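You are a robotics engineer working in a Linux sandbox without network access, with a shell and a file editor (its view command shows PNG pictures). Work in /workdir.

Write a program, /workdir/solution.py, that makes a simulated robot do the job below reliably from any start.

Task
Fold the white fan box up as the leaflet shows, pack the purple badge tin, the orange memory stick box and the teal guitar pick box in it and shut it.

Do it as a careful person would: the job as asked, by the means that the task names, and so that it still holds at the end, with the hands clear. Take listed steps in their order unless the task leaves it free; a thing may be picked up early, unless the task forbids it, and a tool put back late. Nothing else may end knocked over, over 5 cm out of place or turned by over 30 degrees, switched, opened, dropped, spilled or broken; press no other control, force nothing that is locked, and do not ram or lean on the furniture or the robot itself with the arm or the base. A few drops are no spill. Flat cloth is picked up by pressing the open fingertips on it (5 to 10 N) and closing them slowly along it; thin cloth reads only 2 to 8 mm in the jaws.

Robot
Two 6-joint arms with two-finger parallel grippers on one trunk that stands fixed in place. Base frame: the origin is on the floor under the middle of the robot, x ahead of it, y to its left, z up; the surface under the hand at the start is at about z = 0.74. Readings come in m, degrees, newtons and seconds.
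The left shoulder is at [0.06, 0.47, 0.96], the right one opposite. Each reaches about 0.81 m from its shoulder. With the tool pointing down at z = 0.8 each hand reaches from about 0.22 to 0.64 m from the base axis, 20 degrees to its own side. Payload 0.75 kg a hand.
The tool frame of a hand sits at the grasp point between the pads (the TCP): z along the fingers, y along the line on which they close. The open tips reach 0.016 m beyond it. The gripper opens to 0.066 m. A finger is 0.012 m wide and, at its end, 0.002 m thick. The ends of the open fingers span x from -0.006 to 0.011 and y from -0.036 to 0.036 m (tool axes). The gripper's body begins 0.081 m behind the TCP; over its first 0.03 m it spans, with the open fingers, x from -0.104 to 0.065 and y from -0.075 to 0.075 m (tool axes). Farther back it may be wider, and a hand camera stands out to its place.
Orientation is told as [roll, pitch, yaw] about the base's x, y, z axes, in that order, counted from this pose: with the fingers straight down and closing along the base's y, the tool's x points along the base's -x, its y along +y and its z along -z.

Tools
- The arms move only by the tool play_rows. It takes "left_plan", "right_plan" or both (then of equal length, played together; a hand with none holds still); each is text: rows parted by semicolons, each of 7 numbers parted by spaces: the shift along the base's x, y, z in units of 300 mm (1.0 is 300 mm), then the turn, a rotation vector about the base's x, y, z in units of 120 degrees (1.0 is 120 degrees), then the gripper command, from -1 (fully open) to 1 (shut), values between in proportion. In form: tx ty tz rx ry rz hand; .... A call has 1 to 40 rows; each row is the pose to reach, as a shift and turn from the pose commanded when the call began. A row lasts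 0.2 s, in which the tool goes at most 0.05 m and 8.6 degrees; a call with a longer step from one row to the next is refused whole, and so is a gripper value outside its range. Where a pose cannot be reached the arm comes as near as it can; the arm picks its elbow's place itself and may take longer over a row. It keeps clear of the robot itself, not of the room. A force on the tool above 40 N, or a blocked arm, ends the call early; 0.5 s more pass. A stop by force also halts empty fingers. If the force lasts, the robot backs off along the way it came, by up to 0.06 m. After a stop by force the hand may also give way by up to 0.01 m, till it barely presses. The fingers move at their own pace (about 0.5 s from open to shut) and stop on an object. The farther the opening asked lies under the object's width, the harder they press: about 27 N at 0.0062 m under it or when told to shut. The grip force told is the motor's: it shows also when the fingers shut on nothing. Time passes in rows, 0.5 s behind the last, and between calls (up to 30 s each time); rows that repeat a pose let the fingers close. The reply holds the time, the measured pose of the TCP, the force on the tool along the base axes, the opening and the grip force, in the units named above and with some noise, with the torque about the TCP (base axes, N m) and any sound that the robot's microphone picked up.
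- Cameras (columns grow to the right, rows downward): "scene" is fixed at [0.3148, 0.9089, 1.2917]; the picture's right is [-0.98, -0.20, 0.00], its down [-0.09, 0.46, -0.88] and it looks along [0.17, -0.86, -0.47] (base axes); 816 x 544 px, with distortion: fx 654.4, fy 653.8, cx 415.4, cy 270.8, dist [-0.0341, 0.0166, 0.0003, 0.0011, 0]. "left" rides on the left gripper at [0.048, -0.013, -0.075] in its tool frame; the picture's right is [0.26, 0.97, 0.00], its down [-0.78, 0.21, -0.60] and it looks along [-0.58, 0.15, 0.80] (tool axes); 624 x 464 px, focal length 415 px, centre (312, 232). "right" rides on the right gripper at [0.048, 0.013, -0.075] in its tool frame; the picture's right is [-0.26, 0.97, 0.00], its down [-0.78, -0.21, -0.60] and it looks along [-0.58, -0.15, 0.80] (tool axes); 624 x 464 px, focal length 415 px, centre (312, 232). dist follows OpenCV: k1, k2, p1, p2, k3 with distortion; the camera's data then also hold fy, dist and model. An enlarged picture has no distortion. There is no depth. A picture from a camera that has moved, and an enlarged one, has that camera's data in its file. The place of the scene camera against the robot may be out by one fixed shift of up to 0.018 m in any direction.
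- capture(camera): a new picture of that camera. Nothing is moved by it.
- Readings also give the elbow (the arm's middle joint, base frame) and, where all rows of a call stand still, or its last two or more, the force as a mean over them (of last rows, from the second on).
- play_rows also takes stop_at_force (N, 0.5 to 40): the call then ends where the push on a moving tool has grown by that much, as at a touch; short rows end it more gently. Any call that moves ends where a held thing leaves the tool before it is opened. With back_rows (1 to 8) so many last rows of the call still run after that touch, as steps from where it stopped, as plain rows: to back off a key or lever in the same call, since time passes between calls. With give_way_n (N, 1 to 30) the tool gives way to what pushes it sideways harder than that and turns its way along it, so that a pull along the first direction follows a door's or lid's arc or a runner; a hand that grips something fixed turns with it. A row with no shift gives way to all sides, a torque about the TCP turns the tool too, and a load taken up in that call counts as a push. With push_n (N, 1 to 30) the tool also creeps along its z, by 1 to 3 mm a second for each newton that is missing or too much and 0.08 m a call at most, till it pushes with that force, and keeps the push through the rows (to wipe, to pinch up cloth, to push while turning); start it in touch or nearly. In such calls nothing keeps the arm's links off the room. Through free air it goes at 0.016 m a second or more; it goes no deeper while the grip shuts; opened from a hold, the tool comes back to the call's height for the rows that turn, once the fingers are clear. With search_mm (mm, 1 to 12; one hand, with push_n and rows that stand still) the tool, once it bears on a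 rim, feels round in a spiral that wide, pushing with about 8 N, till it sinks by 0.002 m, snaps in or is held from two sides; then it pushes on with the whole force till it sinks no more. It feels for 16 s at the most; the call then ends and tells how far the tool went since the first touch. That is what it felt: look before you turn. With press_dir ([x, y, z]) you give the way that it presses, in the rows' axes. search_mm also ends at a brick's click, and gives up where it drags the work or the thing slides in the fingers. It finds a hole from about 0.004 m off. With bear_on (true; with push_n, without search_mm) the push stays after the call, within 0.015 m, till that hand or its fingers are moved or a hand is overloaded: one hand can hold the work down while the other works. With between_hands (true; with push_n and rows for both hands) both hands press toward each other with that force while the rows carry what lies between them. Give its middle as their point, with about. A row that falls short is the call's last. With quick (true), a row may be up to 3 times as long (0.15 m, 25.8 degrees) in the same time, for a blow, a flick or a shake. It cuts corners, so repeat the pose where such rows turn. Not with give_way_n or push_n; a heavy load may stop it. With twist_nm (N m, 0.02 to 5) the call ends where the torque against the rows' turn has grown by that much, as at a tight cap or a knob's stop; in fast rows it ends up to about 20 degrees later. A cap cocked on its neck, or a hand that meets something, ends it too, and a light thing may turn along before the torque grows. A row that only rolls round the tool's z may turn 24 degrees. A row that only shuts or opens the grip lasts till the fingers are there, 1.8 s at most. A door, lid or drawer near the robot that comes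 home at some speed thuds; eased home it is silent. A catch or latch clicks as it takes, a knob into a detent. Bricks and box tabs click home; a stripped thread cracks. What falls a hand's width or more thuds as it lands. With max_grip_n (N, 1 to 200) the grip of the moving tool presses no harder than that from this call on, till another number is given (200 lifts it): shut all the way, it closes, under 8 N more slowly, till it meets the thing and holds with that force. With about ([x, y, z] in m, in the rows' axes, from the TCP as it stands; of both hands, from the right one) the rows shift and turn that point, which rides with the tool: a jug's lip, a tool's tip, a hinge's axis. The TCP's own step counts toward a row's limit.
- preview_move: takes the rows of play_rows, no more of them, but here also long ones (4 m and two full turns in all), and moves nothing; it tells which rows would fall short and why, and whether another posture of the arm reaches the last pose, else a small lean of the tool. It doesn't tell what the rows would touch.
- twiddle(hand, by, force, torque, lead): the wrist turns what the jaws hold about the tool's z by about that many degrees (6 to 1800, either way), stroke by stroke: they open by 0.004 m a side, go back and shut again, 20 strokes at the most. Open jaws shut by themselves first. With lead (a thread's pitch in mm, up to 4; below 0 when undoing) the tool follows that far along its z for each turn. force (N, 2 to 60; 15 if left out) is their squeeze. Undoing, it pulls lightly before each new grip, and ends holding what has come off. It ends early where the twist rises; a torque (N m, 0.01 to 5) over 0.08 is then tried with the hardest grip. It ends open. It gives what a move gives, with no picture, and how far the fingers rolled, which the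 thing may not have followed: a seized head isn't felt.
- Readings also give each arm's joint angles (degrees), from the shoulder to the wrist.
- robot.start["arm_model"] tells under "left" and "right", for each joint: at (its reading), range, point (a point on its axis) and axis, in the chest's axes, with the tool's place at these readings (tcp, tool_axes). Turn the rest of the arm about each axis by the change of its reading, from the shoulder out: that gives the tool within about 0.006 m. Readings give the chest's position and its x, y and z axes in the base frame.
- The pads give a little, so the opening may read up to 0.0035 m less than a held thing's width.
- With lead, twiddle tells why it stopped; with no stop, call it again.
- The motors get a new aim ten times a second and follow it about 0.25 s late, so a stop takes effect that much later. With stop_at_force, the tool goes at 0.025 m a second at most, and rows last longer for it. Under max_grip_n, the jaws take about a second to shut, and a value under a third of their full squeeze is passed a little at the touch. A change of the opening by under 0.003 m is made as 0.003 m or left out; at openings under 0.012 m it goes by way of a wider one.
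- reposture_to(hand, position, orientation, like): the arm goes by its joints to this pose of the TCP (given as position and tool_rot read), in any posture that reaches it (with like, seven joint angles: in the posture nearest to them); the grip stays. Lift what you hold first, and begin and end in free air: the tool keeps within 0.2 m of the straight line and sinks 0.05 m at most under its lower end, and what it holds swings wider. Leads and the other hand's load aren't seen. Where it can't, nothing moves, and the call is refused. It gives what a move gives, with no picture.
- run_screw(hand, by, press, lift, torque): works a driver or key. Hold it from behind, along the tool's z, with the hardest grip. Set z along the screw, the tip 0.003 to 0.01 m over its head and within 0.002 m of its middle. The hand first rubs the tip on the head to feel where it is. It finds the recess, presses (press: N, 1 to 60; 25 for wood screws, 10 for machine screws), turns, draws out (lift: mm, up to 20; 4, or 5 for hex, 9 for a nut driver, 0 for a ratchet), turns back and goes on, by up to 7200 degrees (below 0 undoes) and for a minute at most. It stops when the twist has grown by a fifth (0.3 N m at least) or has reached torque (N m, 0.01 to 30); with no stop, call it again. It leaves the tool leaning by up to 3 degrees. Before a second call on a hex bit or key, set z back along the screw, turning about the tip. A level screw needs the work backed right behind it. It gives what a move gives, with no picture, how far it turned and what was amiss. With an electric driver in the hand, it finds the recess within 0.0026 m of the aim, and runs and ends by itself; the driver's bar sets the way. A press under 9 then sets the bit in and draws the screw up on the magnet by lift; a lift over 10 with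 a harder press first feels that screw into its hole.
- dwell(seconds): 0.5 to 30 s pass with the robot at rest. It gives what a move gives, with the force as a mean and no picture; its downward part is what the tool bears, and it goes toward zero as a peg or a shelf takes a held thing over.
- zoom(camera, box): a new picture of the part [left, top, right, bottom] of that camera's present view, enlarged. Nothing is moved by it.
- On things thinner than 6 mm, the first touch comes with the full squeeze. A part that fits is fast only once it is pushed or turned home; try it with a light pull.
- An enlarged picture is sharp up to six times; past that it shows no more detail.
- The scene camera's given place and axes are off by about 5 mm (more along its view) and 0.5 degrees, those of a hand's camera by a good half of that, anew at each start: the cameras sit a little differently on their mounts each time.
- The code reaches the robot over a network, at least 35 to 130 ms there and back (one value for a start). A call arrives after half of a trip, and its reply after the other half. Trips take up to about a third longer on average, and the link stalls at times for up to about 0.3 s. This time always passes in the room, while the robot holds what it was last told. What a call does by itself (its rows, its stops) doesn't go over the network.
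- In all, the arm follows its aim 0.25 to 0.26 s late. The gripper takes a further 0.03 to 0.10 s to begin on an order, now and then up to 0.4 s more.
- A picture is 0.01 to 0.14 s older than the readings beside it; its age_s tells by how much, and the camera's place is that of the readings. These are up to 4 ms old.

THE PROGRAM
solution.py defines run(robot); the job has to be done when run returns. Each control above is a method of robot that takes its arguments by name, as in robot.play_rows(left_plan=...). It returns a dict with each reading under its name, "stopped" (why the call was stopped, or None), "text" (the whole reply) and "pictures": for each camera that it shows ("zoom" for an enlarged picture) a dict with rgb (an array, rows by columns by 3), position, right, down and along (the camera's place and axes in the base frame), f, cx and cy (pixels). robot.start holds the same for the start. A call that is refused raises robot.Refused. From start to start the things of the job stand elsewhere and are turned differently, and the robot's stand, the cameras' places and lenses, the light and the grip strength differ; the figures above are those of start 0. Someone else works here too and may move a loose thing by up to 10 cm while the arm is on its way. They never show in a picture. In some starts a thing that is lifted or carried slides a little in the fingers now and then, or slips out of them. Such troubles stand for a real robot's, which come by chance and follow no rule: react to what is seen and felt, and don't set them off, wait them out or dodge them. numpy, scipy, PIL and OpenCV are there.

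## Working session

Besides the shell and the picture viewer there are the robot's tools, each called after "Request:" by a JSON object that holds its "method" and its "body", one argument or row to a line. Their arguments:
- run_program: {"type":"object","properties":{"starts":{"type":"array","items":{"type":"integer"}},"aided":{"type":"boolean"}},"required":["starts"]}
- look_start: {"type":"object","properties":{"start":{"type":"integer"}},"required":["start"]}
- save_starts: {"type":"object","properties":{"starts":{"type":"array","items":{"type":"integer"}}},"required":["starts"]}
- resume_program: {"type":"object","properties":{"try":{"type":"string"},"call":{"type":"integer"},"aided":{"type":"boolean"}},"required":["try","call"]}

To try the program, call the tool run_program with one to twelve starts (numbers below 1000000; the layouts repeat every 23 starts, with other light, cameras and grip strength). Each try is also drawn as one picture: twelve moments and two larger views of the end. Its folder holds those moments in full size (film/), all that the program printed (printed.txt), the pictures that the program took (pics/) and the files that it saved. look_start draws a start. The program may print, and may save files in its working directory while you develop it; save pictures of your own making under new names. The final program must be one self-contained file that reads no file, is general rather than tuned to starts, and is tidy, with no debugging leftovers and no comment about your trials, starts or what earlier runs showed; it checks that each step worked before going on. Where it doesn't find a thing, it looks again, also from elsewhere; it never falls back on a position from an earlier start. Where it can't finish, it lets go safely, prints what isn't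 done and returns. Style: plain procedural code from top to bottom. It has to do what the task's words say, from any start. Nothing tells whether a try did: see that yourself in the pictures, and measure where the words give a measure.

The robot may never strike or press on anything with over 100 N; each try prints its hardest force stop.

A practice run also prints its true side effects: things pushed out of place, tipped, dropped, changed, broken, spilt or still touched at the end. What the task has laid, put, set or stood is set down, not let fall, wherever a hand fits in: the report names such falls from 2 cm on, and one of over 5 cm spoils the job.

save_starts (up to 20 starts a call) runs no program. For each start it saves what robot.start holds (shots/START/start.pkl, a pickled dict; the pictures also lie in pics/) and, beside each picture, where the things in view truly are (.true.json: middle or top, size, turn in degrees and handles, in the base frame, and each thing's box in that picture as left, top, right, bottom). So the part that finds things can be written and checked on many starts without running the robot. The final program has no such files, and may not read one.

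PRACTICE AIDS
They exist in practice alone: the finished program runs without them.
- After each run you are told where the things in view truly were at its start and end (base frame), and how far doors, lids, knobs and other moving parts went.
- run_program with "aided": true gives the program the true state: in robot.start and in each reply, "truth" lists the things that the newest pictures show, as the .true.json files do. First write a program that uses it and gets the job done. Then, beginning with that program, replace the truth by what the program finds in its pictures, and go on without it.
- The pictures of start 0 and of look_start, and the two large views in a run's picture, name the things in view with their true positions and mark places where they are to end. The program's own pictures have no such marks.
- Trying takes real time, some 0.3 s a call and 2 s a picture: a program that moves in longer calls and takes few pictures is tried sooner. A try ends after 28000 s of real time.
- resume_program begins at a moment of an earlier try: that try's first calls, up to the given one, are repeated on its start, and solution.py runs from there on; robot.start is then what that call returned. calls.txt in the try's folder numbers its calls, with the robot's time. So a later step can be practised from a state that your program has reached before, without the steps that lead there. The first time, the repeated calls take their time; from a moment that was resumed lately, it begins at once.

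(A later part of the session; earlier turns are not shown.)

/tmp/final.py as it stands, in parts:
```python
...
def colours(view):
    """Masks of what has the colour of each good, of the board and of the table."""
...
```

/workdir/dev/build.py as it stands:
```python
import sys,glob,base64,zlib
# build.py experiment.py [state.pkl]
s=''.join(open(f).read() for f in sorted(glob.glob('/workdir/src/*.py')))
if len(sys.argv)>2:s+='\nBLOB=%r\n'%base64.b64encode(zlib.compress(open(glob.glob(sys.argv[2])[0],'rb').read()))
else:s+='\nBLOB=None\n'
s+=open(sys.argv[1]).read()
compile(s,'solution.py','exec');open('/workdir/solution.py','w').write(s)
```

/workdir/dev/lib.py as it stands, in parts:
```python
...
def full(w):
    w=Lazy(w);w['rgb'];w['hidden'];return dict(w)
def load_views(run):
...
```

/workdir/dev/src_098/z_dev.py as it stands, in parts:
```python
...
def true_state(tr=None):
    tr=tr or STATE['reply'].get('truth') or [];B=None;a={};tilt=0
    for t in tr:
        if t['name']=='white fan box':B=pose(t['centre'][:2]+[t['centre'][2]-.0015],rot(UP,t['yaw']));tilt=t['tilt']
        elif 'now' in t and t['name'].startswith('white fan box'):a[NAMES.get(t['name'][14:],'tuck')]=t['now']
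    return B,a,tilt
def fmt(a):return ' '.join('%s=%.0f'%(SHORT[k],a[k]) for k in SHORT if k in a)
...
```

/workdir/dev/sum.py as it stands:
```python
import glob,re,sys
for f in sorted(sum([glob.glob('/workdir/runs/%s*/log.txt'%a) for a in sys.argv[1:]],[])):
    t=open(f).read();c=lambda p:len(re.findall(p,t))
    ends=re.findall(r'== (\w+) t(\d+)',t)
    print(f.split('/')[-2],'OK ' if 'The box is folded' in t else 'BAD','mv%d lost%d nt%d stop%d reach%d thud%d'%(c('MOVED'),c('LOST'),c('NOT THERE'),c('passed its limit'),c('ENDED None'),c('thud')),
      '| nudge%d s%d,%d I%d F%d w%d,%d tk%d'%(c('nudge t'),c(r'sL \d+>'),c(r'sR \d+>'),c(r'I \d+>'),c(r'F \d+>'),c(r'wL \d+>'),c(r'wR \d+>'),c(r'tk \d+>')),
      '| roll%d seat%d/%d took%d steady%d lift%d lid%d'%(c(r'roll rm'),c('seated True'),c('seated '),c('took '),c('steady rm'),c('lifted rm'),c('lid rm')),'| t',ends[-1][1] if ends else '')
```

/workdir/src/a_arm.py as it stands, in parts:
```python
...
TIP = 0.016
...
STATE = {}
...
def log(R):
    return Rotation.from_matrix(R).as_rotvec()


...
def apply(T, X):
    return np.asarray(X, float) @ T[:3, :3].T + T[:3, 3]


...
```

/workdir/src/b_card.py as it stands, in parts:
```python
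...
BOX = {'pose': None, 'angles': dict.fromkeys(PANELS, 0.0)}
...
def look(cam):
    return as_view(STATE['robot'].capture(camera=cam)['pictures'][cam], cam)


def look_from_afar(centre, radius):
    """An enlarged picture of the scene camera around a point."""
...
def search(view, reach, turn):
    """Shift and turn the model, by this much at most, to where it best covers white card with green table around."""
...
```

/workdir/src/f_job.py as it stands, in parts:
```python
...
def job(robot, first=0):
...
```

```bash
cd /workdir && python3 dev/sum.py 099; echo; sed -n '/== fold_tuck/,$p' runs/099_start31/log.txt | cut -c1-200
```

```text
099_start29 OK  mv1 lost0 nt0 stop1 reach0 thud0 | nudge2 s6,5 I2 F3 w2,2 tk3 | roll3 seat1/1 took6 steady1 lift1 lid1 | t 1180
099_start30 OK  mv0 lost0 nt0 stop0 reach0 thud0 | nudge3 s5,4 I4 F2 w2,2 tk2 | roll3 seat1/1 took6 steady1 lift1 lid1 | t 1118
099_start31 OK  mv0 lost8 nt0 stop2 reach0 thud0 | nudge2 s5,4 I3 F3 w3,3 tk2 | roll6 seat1/1 took6 steady2 lift1 lid2 | t 1330
099_start32 OK  mv0 lost0 nt0 stop2 reach0 thud0 | nudge3 s4,5 I3 F3 w3,3 tk3 | roll6 seat1/1 took6 steady1 lift1 lid1 | t 1195
099_start33 OK  mv1 lost0 nt0 stop5 reach0 thud0 | nudge2 s5,5 I3 F3 w3,2 tk2 | roll6 seat1/1 took5 steady1 lift1 lid1 | t 1156
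099_start34 BAD mv0 lost0 nt0 stop0 reach0 thud0 | nudge0 s5,5 I3 F3 w0,0 tk0 | roll3 seat1/1 took4 steady0 lift0 lid0 | t 608
099_start35 OK  mv1 lost0 nt0 stop2 reach0 thud0 | nudge5 s5,5 I3 F3 w2,2 tk3 | roll6 seat1/1 took5 steady1 lift1 lid1 | t 1116
099_start36 OK  mv0 lost0 nt0 stop3 reach0 thud0 | nudge1 s5,4 I4 F3 w3,2 tk2 | roll3 seat1/1 took6 steady1 lift1 lid1 | t 1106
099_start38 OK  mv0 lost0 nt0 stop1 reach0 thud0 | nudge3 s4,5 I4 F3 w3,3 tk3 | roll6 seat1/1 took6 steady2 lift1 lid2 | t 1333
099_start39 BAD mv1 lost0 nt0 stop11 reach0 thud0 | nudge1 s5,4 I3 F3 w0,0 tk0 | roll12 seat0/2 took0 steady0 lift0 lid0 | t 567
099_start40 OK  mv1 lost0 nt0 stop1 reach0 thud0 | nudge4 s4,5 I3 F3 w3,2 tk3 | roll6 seat1/1 took6 steady1 lift1 lid1 | t 1160
099_start41 OK  mv0 lost0 nt0 stop7 reach0 thud0 | nudge2 s5,5 I3 F3 w3,3 tk3 | roll6 seat1/1 took6 steady1 lift1 lid1 | t 1148

== fold_tuck t1088
SAVED t8 call 652
r0.83/3 steady rm14 z47.9 sh[2 -1] t1103 | tip [-23 -68 45] err [0 1 1] F [-0 -4 14] gap 8/4N
r1.00/2 lifted rm19 gap 44 t1113 | tip [44 84 184] err [1 3 1] F [-7 5 4] gap 2/33N
  mt 0.70/2 0.67/2 0.16/94 sv 0.75 [111.] B=24
  lk 147 first -6 B=27 Lid=2
SAVED sL call 668
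lid rm17 side 1 t1137 | tip [-21 35 80] err [1 6 -2] F [5 4 -3] gap 61/0N
off t1140 | tip [-23 -79 31] err [0 -1 -5] F [-2 -10 2] gap 0/22N
lid -2.0 t1141 | tip [-23 22 70] err [-1 0 -3] F [-1 0 4] gap 62/0N
at tuck t1144 | tip [-24 -80 100] err [-1 -3 -4] F [-1 -10 1] gap 0/23N
turned t1146 | tip [-22 -52 80] err [2 -0 -2] F [-1 -15 3] gap 0/23N
in t1153 | tip [-24 -59 54] err [-0 0 -1] F [2 9 -3] gap 0/23N
-14.0 t1153 | tip [-21 17 64] err [1 1 5] F [-8 6 30] gap 63/5N
out t1155 | tip [-21 17 64] err [1 1 5] F [-7 6 28] gap 63/4N
ENDED stopped in row 5 (left hand): the force on the tool changed by as much
down t1158 | tip [-17 15 64] err [0 0 0] F [2 0 3] gap 62/0N
  mt 0.26/8 0.11/58 0.28/139 LOST
  mt 0.26/10 0.08/69 0.06/149 LOST
  mt 0.23/4 0.03/189 0.13/145 LOST
  mt 0.25/1 0.56/40 0.16/142  mt 0.60/4 0.60/6 0.40/4  mt 0.44/2 0.20/125 0.41/8 LOST
  mt 0.40/2 0.08/98 0.45/4 sv 0.44 [-4.] B=95
  lk 119 first -29 B=44 Lid=44 tk=65
r0.64/2 steady rm14 z48.4 sh[1 -2] t1233 | tip [-24 -69 46] err [1 1 1] F [4 6 4] gap 8/3N
SAVED sL call 714
lid rm25 side 1 t1242 | tip [-23 29 82] err [-1 1 -1] F [0 1 -3] gap 62/0N
off t1245 | tip [-27 -80 33] err [-2 -2 -3] F [-3 -8 2] gap 0/25N
lid -2.0 t1246 | tip [-25 23 71] err [-2 1 -2] F [2 0 4] gap 62/1N
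at tuck t1248 | tip [-25 -78 99] err [-1 -2 -3] F [-3 -8 1] gap 0/25N
turned t1251 | tip [-28 -52 80] err [-3 0 -2] F [-3 -11 3] gap 0/25N
in t1258 | tip [-20 -61 55] err [5 -1 0] F [1 -0 0] gap 0/25N
-14.0 t1258 | tip [-21 17 64] err [2 1 6] F [-14 10 33] gap 63/4N
out t1260 | tip [-21 17 64] err [2 1 6] F [-14 9 34] gap 63/4N
down t1262 | tip [-18 15 65] err [4 -0 14] F [-12 9 29] gap 62/2N
  mt 0.21/3 0.14/68 0.28/144 LOST
  mt 0.19/12 0.10/68 0.09/143 LOST
  mt 0.32/6 0.07/172 0.13/122  mt 0.25/2 0.01/120 0.19/144 LOST
  mt 0.26/3 0.04/138 0.10/146 LOST
  mt 0.25/2 0.61/46 0.04/158  mt 0.58/5 0.61/6 0.54/1 sv 0.44 [21.] B=88
  lk 46 first 46 B=89 Lid=90 tk=90
pressed t1326 | tip [2 -44 41] err [2 -4 -7] F [1 -0 5] gap 50/0N
  mt 0.61/1 0.21/119 0.17/163 sv 0.55 [37.] B=90
  lk 41 first 41 B=89 Lid=90 tk=90
== shut t1330
SAVED t9 call 757
The box is folded, packed and shut.
SAVED state call 763
```

```bash
cd /workdir && sed -n '/== fold_tuck/,$p' runs/099_start38/log.txt | cut -c1-170; echo ------34; sed -n '/== fold_front/,$p' runs/099_start34/log.txt | cut -c1-170 | head -30; echo -----39;  sed -n '/== crease_front/,$p' runs/099_start39/log.txt | cut -c1-170 | head -60
```

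```text
== fold_tuck t1159
SAVED t8 call 694
r0.81/2 steady rm12 z47.4 sh[0 -2] t1172 | tip [-28 -71 44] err [-2 -1 -0] F [2 12 6] gap 9/4N
r0.81/2 lifted rm19 gap 45 t1182 | tip [42 84 182] err [-0 3 -1] F [-8 6 2] gap 2/24N
  mt 0.71/2 0.71/2 0.23/144 sv 0.74 [152.] B=25
  lk 179 first -23 B=24 Lid=8
SAVED sL call 710
lid rm17 side 1 t1207 | tip [-22 36 82] err [1 7 -1] F [6 4 -3] gap 62/0N
off t1210 | tip [-26 -81 31] err [0 -3 -5] F [-2 -10 2] gap 0/18N
lid -2.0 t1211 | tip [-23 22 70] err [-1 0 -2] F [-0 -0 4] gap 62/0N
at tuck t1214 | tip [-26 -81 98] err [0 -3 -6] F [-1 -10 1] gap 0/19N
turned t1216 | tip [-24 -53 79] err [2 -1 -4] F [-1 -15 2] gap 0/18N
SILENT right [ -7.  -5. -25.]
in t1223 | tip [-26 -59 54] err [1 1 -1] F [2 9 -4] gap 0/19N
-13.7 t1223 | tip [-23 17 64] err [-0 1 5] F [-5 5 28] gap 64/5N
out t1225 | tip [-23 17 64] err [-0 1 5] F [-5 6 27] gap 64/4N
ENDED stopped in row 5 (left hand): the force on the tool changed by as much
down t1228 | tip [-20 16 64] err [0 0 0] F [-0 1 1] gap 62/0N
  mt 0.39/7 0.12/69 0.58/38  mt 0.68/2 0.23/64 0.68/3 sv 0.45 [8.] B=92
  lk 176 first 11 B=50 Lid=41 tk=65
r0.68/2 steady rm14 z47.5 sh[-0 2] t1271 | tip [-28 -65 45] err [-1 1 0] F [-4 -11 16] gap 8/2N
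SAVED sL call 741
lid rm25 side 1 t1280 | tip [-23 30 81] err [-0 1 -2] F [-0 1 -4] gap 62/0N
off t1283 | tip [-28 -76 31] err [-1 -2 -5] F [-3 -8 2] gap 0/18N
lid -2.0 t1285 | tip [-24 23 70] err [-2 2 -3] F [2 0 3] gap 62/1N
at tuck t1287 | tip [-28 -73 98] err [-2 -1 -4] F [-3 -8 1] gap 0/18N
turned t1289 | tip [-29 -49 79] err [-2 -1 -3] F [-4 -13 2] gap 0/17N
in t1292 | tip [-27 -55 55] err [0 1 -0] F [4 9 -2] gap 0/18N
-2.0 t1292 | tip [-22 19 55] err [1 3 -4] F [-5 4 6] gap 62/0N
out t1294 | tip [-22 16 55] err [0 -0 -3] F [-0 0 3] gap 62/0N
down t1296 | tip [-24 15 49] err [-1 0 -2] F [-6 3 4] gap 62/1N
  mt 0.58/4 0.58/3 0.59/6  mt 0.68/1 0.75/3 0.68/2 sv 0.70 [67.] B=92
  lk 156 first 156 B=89 Lid=90 tk=90
pressed t1329 | tip [-2 -39 50] err [-2 1 2] F [-4 4 20] gap 49/0N
  mt 0.73/1 sv 0.79 [76.] B=87
  lk 103 first 103 B=89 Lid=90 tk=90
== shut t1333
SAVED t9 call 765
The box is folded, packed and shut.
SAVED state call 771
------34
== fold_front t608
SAVED t5 call 357
m0.5 badge [448. -59. 749.]
m0.7 badge [449. -59. 749.]
took badge tin t635 | tip [357 255 17] err [-2 1 2] F [-4 1 -1] gap 49/8N
set t644 | tip [325 100 7] err [1 -2 1] F [4 -1 10] gap 49/9N
m0.2 badge [320.  30. 740.]
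m0.4 badge [316.  29. 740.]
took badge tin t663 | tip [323 96 4] err [-0 -2 -2] F [3 5 -1] gap 49/9N
r0.96/1 set t673 | tip [-27 -10 7] err [-0 -0 -1] F [0 1 3] gap 49/8N
m0.4 badge [346. 398. 743.]
m0.5 memor [370. -80. 749.]
m0.4 memor [372. -81. 749.]
took memory stick box t701 | tip [405 189 15] err [-0 -0 -0] F [1 -0 -1] gap 31/9N
set t713 | tip [315 123 6] err [-1 0 0] F [4 -1 6] gap 31/8N
m1.1 memor [342.  31. 740.]
m0.7 memor [338.  30. 740.]
took memory stick box t732 | tip [317 121 6] err [-0 1 -0] F [1 1 2] gap 31/9N
r0.84/1 set t743 | tip [-3 36 7] err [-0 -3 -1] F [0 1 11] gap 31/8N
m12.3 m6.9 m7.6 m5.5 m7.0 m21.3 m8.0 m7.1 Stopped: the memory stick box was not found. Not done: pack goods, fold wings, fold tuck, shut.
Traceback (most recent call last):
  File "solution.py", line 2078, in job
    step()
    ~~~~^^
  File "solution.py", line 2053, in pack_goods
    pack(name)
    ~~~~^^^^^^
  File "solution.py", line 1961, in pack
    T = find_good(name, T)
  File "solution.py", line 1676, in find_good
-----39
== crease_front t567
SAVED t4 call 361
r0.80/0 roll rm23 t575 | tip [-36 -67 53] err [1 -7 -2] F [-4 -9 0] gap 23/0N
roll rm23 t576 | tip [-36 -63 52] err [1 -10 10] F [7 -5 24] gap 22/5N
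ENDED stopped in row 5 (left hand): the force on the tool passed its limit a
roll rm23 t578 | tip [-38 -68 54] err [0 0 0] F [4 -0 3] gap 19/0N
  mt 0.83/1 sv 0.76 [42.] F=49
  lk 99 first -41 F=48 T=27 I=44
hold rm3 t595 | tip [-4 253 11] err [-2 -2 8] F [0 2 21] gap 27/0N
r0.57/6 roll rm24 t601 | tip [-36 -58 54] err [1 1 -1] F [-5 -5 -0] gap 23/0N
roll rm24 t603 | tip [-37 -58 52] err [1 -5 10] F [5 -5 21] gap 22/5N
ENDED stopped in row 5 (left hand): the force on the tool passed its limit a
roll rm24 t604 | tip [-39 -61 54] err [0 0 0] F [5 0 6] gap 20/0N
  mt 0.81/3 sv 0.74 [59.] F=51
  lk 127 first -29 F=51 T=27 I=44
hold rm2 t621 | tip [-5 252 11] err [-3 -3 8] F [-1 -1 20] gap 26/0N
r0.70/6 roll rm23 t627 | tip [-36 -59 54] err [1 1 -1] F [-7 -5 0] gap 23/1N
roll rm23 t628 | tip [-37 -57 51] err [1 -4 10] F [3 -4 21] gap 22/5N
roll rm23 t631 | tip [-47 -45 32] err [-10 2 15] F [4 0 28] gap 25/6N
shut t634 | tip [-47 -60 28] err [-9 2 8] F [-5 1 9] gap 9/22N
hauled t648 | tip [-37 -67 28] err [-6 10 8] F [-11 -3 24] gap 8/21N
r0.75/6 TEXT heard: click, click
top rm7 gap 32 t658 | tip [62 -61 48] err [0 1 -1] F [-11 6 25] gap 0/17N
0.4 0.5 0.5 0.5 0.5 0.5 0.5 0.6 0.6 0.6 0.6 0.6 seated False t672 | tip [62 -62 47] err [1 0 -2] F [-4 2 25] gap 0/17N
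hauled t681 | tip [-39 -70 19] err [1 -0 -0] F [-1 4 -0] gap 8/24N
  mt 0.83/7 0.84/7 0.83/7  mt 0.85/1 sv 0.66 [-10.] F=29
  lk -3 first -3 F=36 T=27 I=44
r0.97/1 wall t702 | tip [-86 -1 21] err [1 -1 -2] F [-2 4 0] gap 2/24N
carried rm25 t708 | tip [-95 1 81] err [-2 1 -2] F [-0 1 -4] gap 28/0N
  mt 0.55/2 0.56/2 0.55/2 sv 0.56 [] 
brought t710
hold rm4 t722 | tip [-4 253 10] err [-2 -3 7] F [-1 -2 20] gap 27/0N
r0.42/7 MOVED
  mt 0.56/6 0.39/12 0.56/7 sv 0.55 [] 
r0.44/4 roll rm25 t740 | tip [-35 -55 50] err [3 4 -4] F [-6 -4 -4] gap 22/0N
roll rm25 t741 | tip [-34 -51 34] err [4 2 -7] F [-6 -3 -4] gap 22/0N
roll rm25 t743 | tip [-34 -48 16] err [3 0 -2] F [-2 -1 3] gap 23/1N
shut t746 | tip [-34 -61 17] err [3 1 -3] F [0 1 -0] gap 9/14N
hauled t758 | tip [-38 -67 20] err [-0 -0 -0] F [-4 -4 1] gap 9/14N
r0.76/3 top rm8 gap 21 t768 | tip [62 -62 48] err [1 0 -1] F [16 -7 28] gap 0/19N
0.4 0.5 0.5 0.7 0.7 0.7 0.7 0.7 0.7 0.8 0.8 0.8 seated False t780 | tip [61 -61 47] err [-0 1 -2] F [9 -4 28] gap 0/18N
hauled t789 | tip [-35 -66 20] err [0 -2 0] F [-1 5 -3] gap 8/24N
  mt 0.83/3  mt 0.84/1 sv 0.65 [-13.] F=29
  lk -2 first -2 F=36 T=27 I=44
Stopped: the front wall does not stay rolled. Not done: fold front, pack goods, fold wings, fold tuck, shut.
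Traceback (most recent call last):
  File "solution.py", line 2078, in job
    step()
    ~~~~^^
  File "solution.py", line 1954, in fold_front
    raise Stuck('the front wall does not stay rolled')
<run_path>.Stuck: the front wall does not stay rolled
SAVED tX call 496
SAVED state call 502
```

```bash
cd /workdir && for f in runs/09[0-9]*/log.txt; do python3 - $f <<'EOF'
import sys,re
t=open(sys.argv[1]).read().split('\n')
for i,l in enumerate(t):
    if l.startswith('in t'):
        st=[x for x in t[:i] if 'steady rm' in x];tu=[x for x in t[:i] if x.startswith('turned')][-1]
        g=lambda x:re.sub(r' gap.*','',re.sub(r'^\S+ t\d+ ?','',x)).replace('| tip ','').replace('err ','e')
        print(sys.argv[1][5:16],re.search(r'z\S+ sh\[.*?\]',st[-1])[0] if st else '', '|',g(tu),'|',g(l),'|',t[i+1].split()[0],re.search(r'tip (\[.*?\])',t[i+1])[1])
EOF
done
```

```text
092_start11 z47.3 sh[2 -1] | B=90 Lid=60 tk=118 @[1 -5] [-24 -54 79] e[1 -2 -3] F [-2 -14 2] | B=90 Lid=74 tk=118 @[1 -5] [-23 -60 53] e[1 -1 -2] F [3 9 -5] | -2.0 [-23 17 60]
092_start12 z46.3 sh[-2 1] | B=88 Lid=63 tk=120 @[-8 -7] [-30 -50 80] e[1 -1 -2] F [-2 -14 2] | B=90 Lid=75 tk=119 @[-8 -7] [-29 -57 54] e[1 -0 -2] F [1 5 -4] | -2.0 [-22 17 60]
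092_start13 z47.0 sh[0 -2] | B=84 Lid=72 tk=95 @[-3 0] [-25 -53 79] e[2 -1 -4] F [-2 -13 2] | B=86 Lid=84 tk=91 @[-3 3] [-26 -57 57] e[0 3 2] F [2 8 -4] | -2.0 [-22 17 58]
092_start15 z48.1 sh[0 -2] | B=33 Lid=109 tk=58 @[4 -22] [-27 -52 80] e[-1 -0 -3] F [-1 -12 2] | B=29 Lid=122 @[5 -23] [-27 -60 53] e[-1 0 -2] F [2 13 -4] | -2.0 [-21 19 58]
092_start16 z48.9 sh[-1 1] | B=87 Lid=68 tk=112 @[-5 -1] [-27 -50 79] e[1 -0 -4] F [-2 -14 2] | B=88 Lid=80 tk=105 @[-4 -0] [-27 -58 52] e[1 -0 -3] F [2 8 -4] | -2.0 [-22 17 59]
092_start17 z49.3 sh[-3 0] | B=86 Lid=66 tk=116 @[-6 -10] [-30 -51 80] e[1 -2 -2] F [-2 -15 3] | B=87 Lid=82 tk=110 @[-7 -9] [-31 -58 52] e[1 -1 -3] F [1 2 -6] | -2.0 [-22 19 58]
095_start15 z48.7 sh[-1 -1] | B=90 Lid=55 tk=113 @[5 -5] [-29 -53 76] e[-1 -2 -6] F [-2 -14 1] | B=90 Lid=75 tk=117 @[7 -5] [-27 -60 52] e[1 -1 -3] F [1 5 -6] | -6.9 [-20 17 59]
095_start18 z47.8 sh[-0 -1] | B=88 Lid=63 tk=113 @[-6 -2] [-27 -54 78] e[1 -2 -4] F [-1 -15 2] | B=89 Lid=77 tk=110 @[-6 -2] [-27 -61 51] e[0 -1 -4] F [2 12 -0] | -2.0 [-23 18 59]
096_start14 z49.2 sh[-1 -2] | B=90 Lid=62 tk=112 @[-5 -6] [-29 -53 80] e[0 -1 -3] F [-1 -13 2] | B=90 Lid=76 tk=110 @[-5 -5] [-28 -60 53] e[0 -0 -2] F [1 6 -0] | -2.0 [-23 18 59]
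097_start19 z48.3 sh[1 1] | [-27 -51 78] e[-1 -1 -4] F [-2 -14 2] | [-27 -59 51] e[-1 -1 -4] F [1 5 -1] | -2.0 [-22 17 58]
097_start20 z47.4 sh[-1 0] | [-30 -51 78] e[-1 -1 -4] F [-1 -16 2] | [-29 -58 50] e[1 -1 -5] F [1 11 1] | -2.0 [-22 17 59]
097_start22 z47.9 sh[-2 -0] | [-28 -52 80] e[1 -2 -2] F [-1 -15 3] | [-29 -58 54] e[0 0 -1] F [2 11 -5] | -2.0 [-22 18 57]
098_start21 z47.4 sh[-2 1] | [-28 -51 78] e[1 -1 -4] F [-1 -14 3] | [-28 -58 53] e[2 -1 -3] F [1 3 0] | -5.9 [-22 18 59]
098_start23 z48.1 sh[-0 -0] | [-30 -52 76] e[-2 -1 -6] F [-1 -16 1] | [-28 -58 53] e[0 0 0] F [2 8 -1] | -7.8 [-20 18 59]
098_start24 z48.5 sh[0 1] | [-24 -51 79] e[2 -1 -3] F [-1 -16 2] | [-26 -57 53] e[1 0 -2] F [2 12 -4] | -2.0 [-23 20 57]
098_start25 z46.8 sh[0 -0] | [-26 -52 80] e[1 -2 -3] F [-2 -14 2] | [-26 -61 51] e[1 -2 -4] F [3 9 -0] | -2.0 [-22 18 58]
098_start26 z47.5 sh[-2 -1] | [-28 -52 79] e[2 -1 -4] F [-0 -16 2] | [-29 -58 54] e[1 1 -1] F [2 9 -0] | -2.0 [-22 18 58]
098_start27 z47.9 sh[-1 -1] | [-26 -52 80] e[2 -1 -2] F [-2 -14 2] | [-26 -60 52] e[2 -1 -4] F [2 8 -0] | -2.0 [-22 18 58]
098_start28 z47.5 sh[-0 -1] | [-26 -52 79] e[1 -1 -3] F [-2 -14 2] | [-26 -60 53] e[1 -1 -2] F [2 9 0] | -2.0 [-23 18 58]
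098_start37 z48.5 sh[-1 -2] | [-29 -53 80] e[-0 -1 -3] F [0 -14 3] | [-29 -60 53] e[-0 0 -2] F [1 5 -4] | -2.0 [-23 17 59]
099_start29 z47.5 sh[-0 1] | [-26 -51 80] e[0 -1 -2] F [-1 -15 3] | [-27 -59 52] e[-0 -1 -3] F [2 9 -5] | -2.0 [-22 18 58]
099_start30 z47.7 sh[-1 -1] | [-27 -52 79] e[1 -1 -3] F [-3 -14 2] | [-27 -59 51] e[0 -0 -4] F [2 9 0] | -2.0 [-22 17 59]
099_start31 z47.9 sh[2 -1] | [-22 -52 80] e[2 -0 -2] F [-1 -15 3] | [-24 -59 54] e[-0 0 -1] F [2 9 -3] | -14.0 [-21 17 64]
099_start31 z48.4 sh[1 -2] | [-28 -52 80] e[-3 0 -2] F [-3 -11 3] | [-20 -61 55] e[5 -1 0] F [1 -0 0] | -14.0 [-21 17 64]
099_start32 z48.1 sh[-2 -3] | [-30 -55 77] e[-0 -2 -5] F [-1 -15 1] | [-30 -62 52] e[0 0 0] F [1 7 0] | -7.3 [-21 18 59]
099_start33 z49.2 sh[-1 -0] | [-29 -52 78] e[0 -1 -4] F [-2 -15 2] | [-29 -59 51] e[-0 -1 -4] F [2 6 -4] | -2.0 [-23 18 59]
099_start35 z47.9 sh[-3 1] | [-31 -50 80] e[1 -1 -3] F [-2 -15 2] | [-31 -58 53] e[1 -1 -2] F [2 8 -1] | -2.0 [-22 18 58]
099_start36 z47.0 sh[-1 -0] | [-27 -52 79] e[1 -1 -3] F [-1 -15 3] | [-27 -60 52] e[1 -1 -4] F [0 6 -0] | -2.0 [-23 17 59]
099_start38 z47.4 sh[0 -2] | [-24 -53 79] e[2 -1 -4] F [-1 -15 2] | [-26 -59 54] e[1 1 -1] F [2 9 -4] | -13.7 [-23 17 64]
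099_start38 z47.5 sh[-0 2] | [-29 -49 79] e[-2 -1 -3] F [-4 -13 2] | [-27 -55 55] e[0 1 -0] F [4 9 -2] | -2.0 [-22 19 55]
099_start40 z47.7 sh[-2 -1] | [-31 -52 79] e[-0 -1 -3] F [-1 -15 3] | [-31 -59 52] e[0 -1 -3] F [1 9 0] | -2.0 [-23 16 59]
099_start41 z46.5 sh[-1 -2] | [-27 -54 78] e[1 -2 -5] F [-2 -15 1] | [-27 -59 55] e[0 0 0] F [2 9 -0] | -3.5 [-22 16 60]Traceback (most recent call last):
  File "<stdin>", line 7, in <module>
TypeError: 'NoneType' object is not subscriptable
Traceback (most recent call last):
  File "<stdin>", line 7, in <module>
TypeError: 'NoneType' object is not subscriptable
Traceback (most recent call last):
  File "<stdin>", line 7, in <module>
TypeError: 'NoneType' object is not subscriptable
Traceback (most recent call last):
  File "<stdin>", line 7, in <module>
TypeError: 'NoneType' object is not subscriptable
Traceback (most recent call last):
  File "<stdin>", line 7, in <module>
TypeError: 'NoneType' object is not subscriptable
Traceback (most recent call last):
  File "<stdin>", line 7, in <module>
TypeError: 'NoneType' object is not subscriptable
Traceback (most recent call last):
  File "<stdin>", line 7, in <module>
TypeError: 'NoneType' object is not subscriptable
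Traceback (most recent call last):
  File "<stdin>", line 7, in <module>
TypeError: 'NoneType' object is not subscriptable
Traceback (most recent call last):
  File "<stdin>", line 7, in <module>
TypeError: 'NoneType' object is not subscriptable
```

```bash
cd /workdir && cat dev/lib.py dev/ov.py dev/m2.py; ls runs/099_start34/pics | grep png | tail -24 | tr '\n' ' '
```

```text
import glob,sys,json,os
exec(''.join(open(f).read() for f in sorted(glob.glob('/workdir/src/*.py'))))
class Lazy(dict):
    def __missing__(s,k):
        if k=='rgb':s[k]=cv2.imread(s['file'])[...,::-1].copy()
        elif k=='hidden':s[k]=cv2.imdecode(s['hid'],0).astype('f4')
        else:raise KeyError(k)
        return s[k]
def full(w):
    w=Lazy(w);w['rgb'];w['hidden'];return dict(w)
def load_views(run):
    p=glob.glob('/workdir/runs/%s_*/views.pkl'%run)[0] if '/' not in run else run
    v,a,s,b=pickle.load(open(p,'rb'))
    for h in HANDS:ARM[h].update(a[h])
    SEEN.update(s);BOX.update(b);out=[]
    files=sorted((f for f in glob.glob(os.path.dirname(p)+'/pics/*.png') if not os.path.basename(f).startswith('000_')),key=lambda f:int(os.path.basename(f).split('_')[0]))
    files=files[len(files)-len(v):]
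    for k,(w,*rest) in enumerate(v):
        w=Lazy(w)
        if 'call' in w:
            w['hid']=w.pop('hidden')
            w['file']=files[k]
        else:w['hidden']=w['hidden'].astype('f4')
        out.append((w,*rest))
    return out
exec(open('/workdir/dev/lib.py').read())
# ov.py runs/xxx_startN i,j,k [cols width] : overlays of the believed model
V=load_views(sys.argv[1].rstrip('/')+'/views.pkl');ims=[]
w=int(sys.argv[4]) if len(sys.argv)>4 else 520;cols=int(sys.argv[3]) if len(sys.argv)>3 else 3
for i in map(int,sys.argv[2].split(',')):
    v,a,b,t=V[i];nxt=V[min((i%len(V))+2,len(V)-1)];BOX.update(pose=nxt[2],angles=nxt[1]) if len(sys.argv)>5 else BOX.update(pose=b,angles=a)
    im=overlay(v);im=cv2.resize(im,(w,int(w*.74)),interpolation=cv2.INTER_AREA);cv2.putText(im,'%d %s'%(i,v['camera']),(4,14),0,.5,(0,255,255),1);ims.append(im)
while len(ims)%cols:ims.append(ims[0]*0)
cv2.imwrite('/workdir/dev/v.png',np.vstack([np.hstack(ims[i:i+cols]) for i in range(0,len(ims),cols)]));print(len(V))
def main(robot):
    STATE['tail']=70
    job(robot,2)
438_left.png 446_left.png 449_right.png 453_left.png 456_right.png 471_right.png 475_left.png 483_left.png 492_left.png 495_right.png 498_left.png 502_right.png 505_left.png 508_right.png 511_left.png 514_right.png 517_left.png 520_right.png 523_left.png 527_right.png 530_left.png 533_right.png 536_left.png 539_right.png 
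```

```bash
cd /workdir && cat > dev/m2.py <<'EOF'
_say=say
def say(tag='',h=None,off=(0,0,TIP)):
    _say(tag,h,off)
    if tag in('turned','in','out'):
        print('   ',fmt(true_state()[1]))
    if tag in ('in',):
        look_from_afar(apply(BOX['pose'],[0,-.02,.05]),.13);look('right');look('left')
    if tag=='out':
        look_from_afar(apply(BOX['pose'],[0,-.02,.05]),.13);look('right');raise SystemExit
def main(robot):
    STATE['tail']=24
    try:job(robot,8)
    except SystemExit:pass
EOF
python3 dev/build.py dev/m2.py runs/099_start31/t8.pkl
cat > dev/t.py <<'EOF'
exec(open('/workdir/dev/lib.py').read())
V=load_views('/workdir/runs/099_start34/views.pkl');ims=[]
for i in (-17,-16,-14,-12):
    v=full(V[i][0]);m=colours(v)['memory stick box'];im=v['rgb'][...,::-1].copy();im2=im.copy();im2[m]=(255,0,255);ims.append(np.vstack([im,im2]));print(v['camera'],v['call'])
cv2.imwrite('/workdir/dev/v.png',cv2.resize(np.hstack(ims),None,fx=.55,fy=.55,interpolation=cv2.INTER_AREA))
EOF
python3 dev/t.py
```

```text
left (436, 436)
left (445, 445)
left (451, 451)
left (457, 457)
```

View /workdir/dev/v.png

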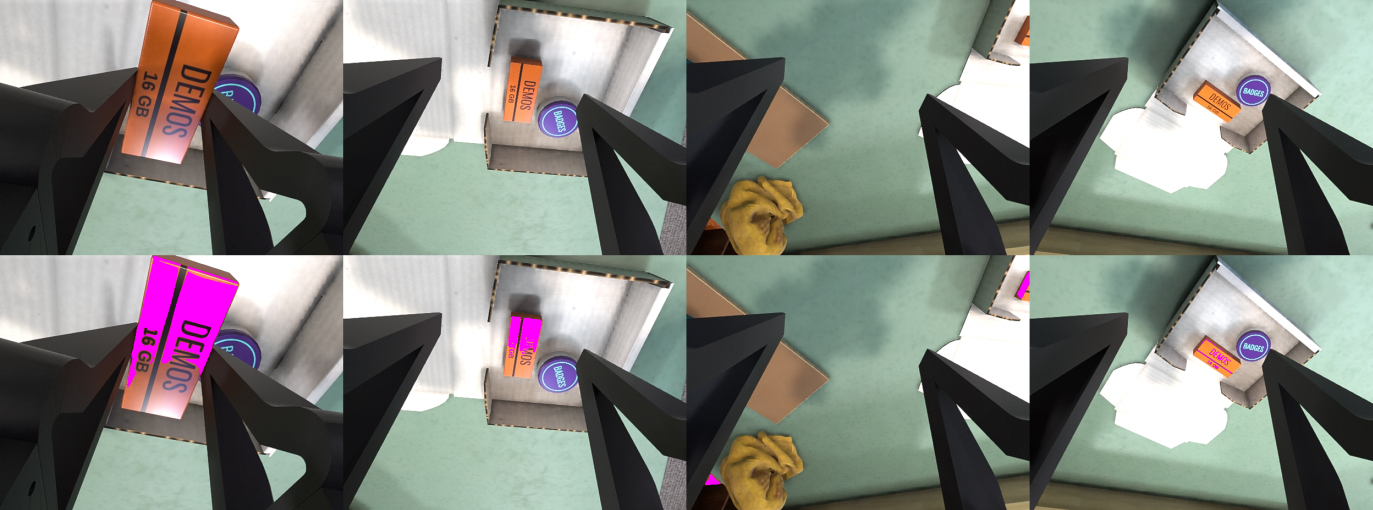

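Request:
{"method": "resume_program", "body": {
  "try": "099_start31",
  "call": 652,
  "aided": true
}}

```text
start 31: the program ran to its end; ended at 1148 s after 29 calls; force stops 2, the hardest at 52 N; side effects: fan box lid is still touched; picture: runs/100_start31/film.png
truly, at the start (base frame, m): white fan box middle [0.441, 0.144, 0.741], turned -16.0 degrees; purple badge tin middle [0.394, -0.254, 0.758], turned 22.0 degrees; white fan box inside top [0.442, 0.146, 0.743], turned -16.0 degrees; orange memory stick box middle [0.4, -0.174, 0.757], turned 3.0 degrees; teal guitar pick box middle [0.372, -0.1, 0.757], turned 19.0 degrees; brown goods board middle [0.39, -0.176, 0.744], turned 10.0 degrees; white fan box inner wall middle [0.402, 0.006, 0.741], turned to 0.0 degrees (shut 90.0, open 0.0); white fan box wall top middle [0.409, 0.031, 0.741], turned to -0.0 degrees (shut 90.0, open 0.0); white fan box front wall middle [0.416, 0.056, 0.741], turned to -0.0 degrees (shut 90.0, open 0.0); white fan box right front ear middle [0.52, 0.023, 0.741], turned to -0.0 degrees (shut 90.0, open 0.0); white fan box left front ear middle [0.31, 0.083, 0.741], turned to -0.0 degrees (shut 90.0, open 0.0); yellow kids t-shirt middle [0.633, -0.286, 0.772], its own corners (two of the hem, then the upper outer ends) [[0.554, -0.29, 0.741], [0.626, -0.282, 0.741], [0.682, -0.384, 0.741], [0.578, -0.209, 0.741]], the middle of its top edge [0.717, -0.308, 0.745], 20% lying open; white fan box left side middle [0.336, 0.174, 0.741], turned to 0.0 degrees (shut 90.0, open 0.0); white fan box left back ear middle [0.362, 0.262, 0.741], turned to 0.0 degrees (shut 90.0, open 0.0); white fan box right side middle [0.546, 0.114, 0.741], turned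 to 0.0 degrees (shut 90.0, open 0.0); white fan box back wall middle [0.467, 0.232, 0.741], turned to -0.0 degrees (shut 90.0, open 0.0)
truly, at the end (base frame, m): white fan box middle [0.394, 0.181, 0.741], turned -18.0 degrees; white fan box back wall middle [0.415, 0.247, 0.764], turned to 87.9 degrees (shut 90.0, open 0.0); white fan box lid middle [0.397, 0.188, 0.799], turned to 81.3 degrees (shut 90.0, open 0.0); white fan box wall top middle [0.374, 0.118, 0.787], turned to 82.5 degrees (shut 90.0, open 0.0); white fan box lid flap middle [0.377, 0.126, 0.792], turned to 93.7 degrees (shut 90.0, open 0.0); white fan box left lid wing middle [0.316, 0.208, 0.782], turned to 89.5 degrees (shut 90.0, open 0.0); white fan box right back ear middle [0.473, 0.225, 0.764], turned to 89.4 degrees (shut 90.0, open 0.0); white fan box front wall middle [0.373, 0.115, 0.764], turned to 89.4 degrees (shut 90.0, open 0.0); white fan box inner wall middle [0.375, 0.122, 0.765], turned to 96.5 degrees (shut 90.0, open 0.0); white fan box left side middle [0.311, 0.207, 0.764], turned to 88.9 degrees (shut 90.0, open 0.0); white fan box right lid wing middle [0.473, 0.158, 0.782], turned to 90.7 degrees (shut 90.0, open 0.0); white fan box right side middle [0.477, 0.154, 0.764], turned to 88.9 degrees (shut 90.0, open 0.0); brown goods board middle [0.39, -0.176, 0.744], turned 10.0 degrees
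truly, parts that move: white fan box inner wall turns from 90 (shut) to 0 (open) degrees: 0 at the start, 0 to 120.3 on the way, 96.5 at the end; white fan box wall top turns from 90 (shut) to 0 (open) degrees: -0 at the start, -0 to 85.5 on the way, 82.5 at the end; white fan box front wall turns from 90 (shut) to 0 (open) degrees: -0 at the start, -0.1 to 91.3 on the way, 89.4 at the end; white fan box right front ear turns from 90 (shut) to 0 (open) degrees: -0 at the start, -26.1 to 156.1 on the way, 89.6 at the end; white fan box left front ear turns from 90 (shut) to 0 (open) degrees: -0 at the start, -23.5 to 155.9 on the way, 89.6 at the end; white fan box left side turns from 90 (shut) to 0 (open) degrees: 0 at the start, 0 to 147.7 on the way, 88.9 at the end; white fan box left back ear turns from 90 (shut) to 0 (open) degrees: 0 at the start, -23.7 to 154.5 on the way, 89.4 at the end; white fan box right side turns from 90 (shut) to 0 (open) degrees: 0 at the start, 0 to 148.7 on the way, 88.9 at the end
r0.82/2 steady rm14 z47.5 sh[2 -1] t1101 @[6 5] | tip [-23 -68 45] err [2 1 0] F [1 -5 14] gap 8/3N
r1.00/2 lifted rm19 gap 45 t1110 Lid=15 tk=50 @[7 4] | tip [44 84 185] err [1 3 1] F [-7 6 5] gap 2/33N
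  mt 0.70/2 0.70/2 0.15/160 sv 0.74 [114.] B=24 |pe -5 -2 -0.9 TRUE T=83(87) I=96(93) Lid=0(7)
  lk 150 first -4 B=27 Lid=2 |pe -5 -2 -0.9 TRUE T=83(87) I=96(93)
SAVED sL call 668
lid rm17 side 1 t1134 B=91 Lid=46 @[5 2] | tip [-22 35 80] err [0 6 -3] F [6 4 -3] gap 61/0N
off t1137 B=90 Lid=45 @[4 -2] | tip [-24 -80 30] err [1 -2 -6] F [-2 -8 3] gap 0/23N
lid -2.0 t1139 B=91 Lid=61 @[4 -2] | tip [-23 23 71] err [-0 1 -2] F [-1 0 5] gap 62/0N
at tuck t1141 B=91 Lid=61 @[4 -2] | tip [-24 -80 100] err [-0 -2 -4] F [-1 -10 1] gap 0/24N
turned t1143 B=88 Lid=65 tk=113 @[4 -2] | tip [-24 -52 79] err [1 -0 -3] F [-2 -16 1] gap 0/24N
    sL=89 feL=90 beL=89 beR=89 F=89 T=82 I=96 B=88 Lid=65 wL=90 tk=113
in t1146 B=88 Lid=81 tk=102 @[4 -2] | tip [-24 -61 49] err [1 -2 -6] F [2 11 -5] gap 0/23N
    feL=90 feR=90 beL=89 beR=89 F=89 T=82 I=96 B=88 Lid=81 wL=90 tk=102
-2.0 t1146 B=88 Lid=81 tk=102 @[4 -2] | tip [-23 17 58] err [-0 1 -1] F [-1 2 3] gap 62/1N
out t1148 B=88 Lid=81 tk=94 @[4 -2] | tip [-23 17 58] err [-0 1 -1] F [-1 1 2] gap 62/0N
    sL=89 feL=90 beL=89 beR=89 F=89 T=82 I=96 B=88 Lid=81 wL=90 tk=94
```

```bash
cd /workdir && python3 - <<'EOF'
import re,glob
for f in sorted(glob.glob('runs/09[89]*/log.txt')):
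    t=open(f).read().split('\n');row=[];k=0
    for i,l in enumerate(t):
        m=re.search(r'roll rm\d+ t\d+.*tip \[(.*?)\] err \[(.*?)\] F \[(.*?)\]',l)
        if m:
            p,e,F=(x.split() for x in m.groups());row.append('%s,%s e%s,%s F%s,%s%s'%(p[1],p[2],e[1],e[2],F[1],F[2],' STOP' if 'ENDED' in t[i-1] else ''))
            if len(row)==3:print(f[14:16],' | '.join(row));row=[]
EOF
cat > dev/t.py <<'EOF'
exec(open('/workdir/dev/lib.py').read())
V=load_views('/workdir/runs/099_start34/views.pkl')
for i,pts in ((-16,[(325,130),(320,160),(320,190),(315,210),(335,215)]),(-12,[(310,165),(350,195),(365,205)]),(-17,[(300,260),(280,280),(330,150)]),(-14,[(170,230),(60,100),(130,370),(160,420)])):
    v=full(V[i][0]);print(i,[tuple(int(c) for c in np.median(v['rgb'][y-2:y+3,x-2:x+3].reshape(-1,3),0)) for x,y in pts])
EOF
python3 dev/t.py
```

```text
21 -67,53 e-8,-1 F-8,1 | -65,52 e-11,11 F-7,25 | -68,54 e0,0 F1,3 STOP
21 -59,54 e-0,-0 F-5,-1 | -59,51 e-6,9 F-4,23 | -53,37 e0,0 F-1,4 STOP
21 -59,53 e-0,-1 F-6,0 | -56,45 e-2,4 F-2,13 | -49,19 e-1,1 F-3,10
23 -56,53 e3,-1 F-5,0 | -53,46 e0,6 F-2,10 | -48,19 e0,1 F-1,8
24 -61,54 e-2,-0 F-6,2 | -59,52 e-6,11 F-5,25 | -62,54 e0,0 F0,5 STOP
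24 -58,53 e1,-1 F-5,-0 | -57,50 e-3,9 F-3,20 | -48,18 e-0,-0 F-3,6
25 -58,54 e1,-1 F-5,-2 | -54,47 e-1,6 F-2,17 | -48,17 e0,-1 F-3,7
26 -66,54 e-6,-1 F-8,0 | -64,52 e-10,11 F-7,24 | -67,55 e0,0 F-1,4 STOP
26 -58,54 e1,-1 F-6,0 | -57,51 e-4,10 F-4,21 | -49,18 e-0,0 F-2,7
27 -61,54 e-2,-1 F-7,2 | -59,52 e-6,10 F-5,26 | -63,55 e0,0 F1,7 STOP
27 -57,53 e2,-1 F-5,-0 | -54,49 e-1,7 F-4,17 | -47,18 e1,0 F-2,7
28 -62,55 e-3,0 F-8,2 | -60,53 e-7,12 F-5,26 | -64,55 e0,0 F0,5 STOP
28 -58,54 e1,-0 F-5,-1 | -54,49 e-0,7 F-3,15 | -48,17 e-0,-1 F-2,5
37 -61,54 e-2,-1 F-7,-1 | -59,51 e-6,10 F-4,25 | -63,54 e0,0 F-1,4 STOP
37 -58,53 e1,-1 F-5,-1 | -56,50 e-3,9 F-4,22 | -48,17 e0,-1 F-1,7
29 -59,54 e1,-1 F-4,-2 | -54,48 e-0,7 F-3,17 | -45,17 e3,-1 F-1,5
30 -58,52 e0,-1 F-6,-2 | -54,41 e-0,-0 F-3,5 | -48,16 e1,-2 F-1,7
31 -60,54 e-1,-1 F-5,-1 | -56,51 e-3,10 F-4,22 | -59,53 e0,0 F0,4 STOP
31 -57,54 e2,-1 F-5,-1 | -53,47 e1,6 F-2,13 | -46,18 e1,-0 F0,6
32 -60,54 e-0,-0 F-5,-1 | -58,52 e-5,11 F-4,24 | -61,54 e0,0 F-0,4 STOP
32 -58,54 e1,-1 F-5,1 | -57,51 e-4,10 F-2,24 | -49,21 e-0,3 F-1,13
33 -61,55 e-1,-0 F-6,0 | -59,52 e-6,11 F-3,23 | -61,54 e0,0 F-0,4 STOP
33 -58,53 e1,-2 F-4,-1 | -57,47 e-4,5 F-4,13 | -51,23 e-4,5 F-3,17
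34 -59,53 e-0,-2 F-5,1 | -57,51 e-4,10 F-4,23 | -48,18 e1,-0 F-2,7
35 -59,54 e0,-0 F-5,-0 | -59,53 e-6,12 F-4,23 | -59,49 e0,0 F-0,-1 STOP
35 -60,54 e-1,-1 F-5,1 | -56,47 e-2,6 F-1,8 | -51,19 e-2,1 F-2,8
36 -60,54 e-0,-0 F-5,-1 | -54,48 e-1,7 F-3,16 | -47,17 e1,-1 F-2,8
38 -61,54 e-2,-1 F-7,-2 | -58,51 e-5,10 F-4,21 | -61,53 e0,0 F1,5 STOP
38 -58,53 e1,-1 F-6,-2 | -56,50 e-3,8 F-4,19 | -48,22 e0,4 F-0,13
39 -67,53 e-7,-2 F-9,0 | -63,52 e-10,10 F-5,24 | -68,54 e0,0 F-0,3 STOP
39 -58,54 e1,-1 F-5,-0 | -58,52 e-5,10 F-5,21 | -61,54 e0,0 F0,6 STOP
39 -59,54 e1,-1 F-5,0 | -57,51 e-4,10 F-4,21 | -45,32 e2,15 F0,28
39 -55,50 e4,-4 F-4,-4 | -51,34 e2,-7 F-3,-4 | -48,16 e0,-2 F-1,3
40 -60,55 e-0,0 F-5,-2 | -59,52 e-5,11 F-3,24 | -61,53 e0,0 F0,6 STOP
40 -58,53 e1,-1 F-6,-1 | -57,51 e-4,10 F-4,21 | -51,19 e-2,1 F-1,9
41 -63,55 e-3,-0 F-8,1 | -61,52 e-8,11 F-5,22 | -64,55 e0,0 F-0,5 STOP
41 -58,54 e1,-1 F-6,0 | -57,50 e-4,9 F-4,20 | -51,22 e-2,4 F-2,13
-16 [(146, 77, 47), (151, 80, 53), (255, 157, 95), (254, 166, 111), (255, 173, 138)]
-12 [(206, 118, 62), (254, 157, 69), (255, 157, 63)]
-17 [(240, 182, 191), (255, 228, 230), (80, 45, 42)]
-14 [(163, 123, 92), (154, 116, 85), (160, 123, 49), (142, 104, 45)]
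```

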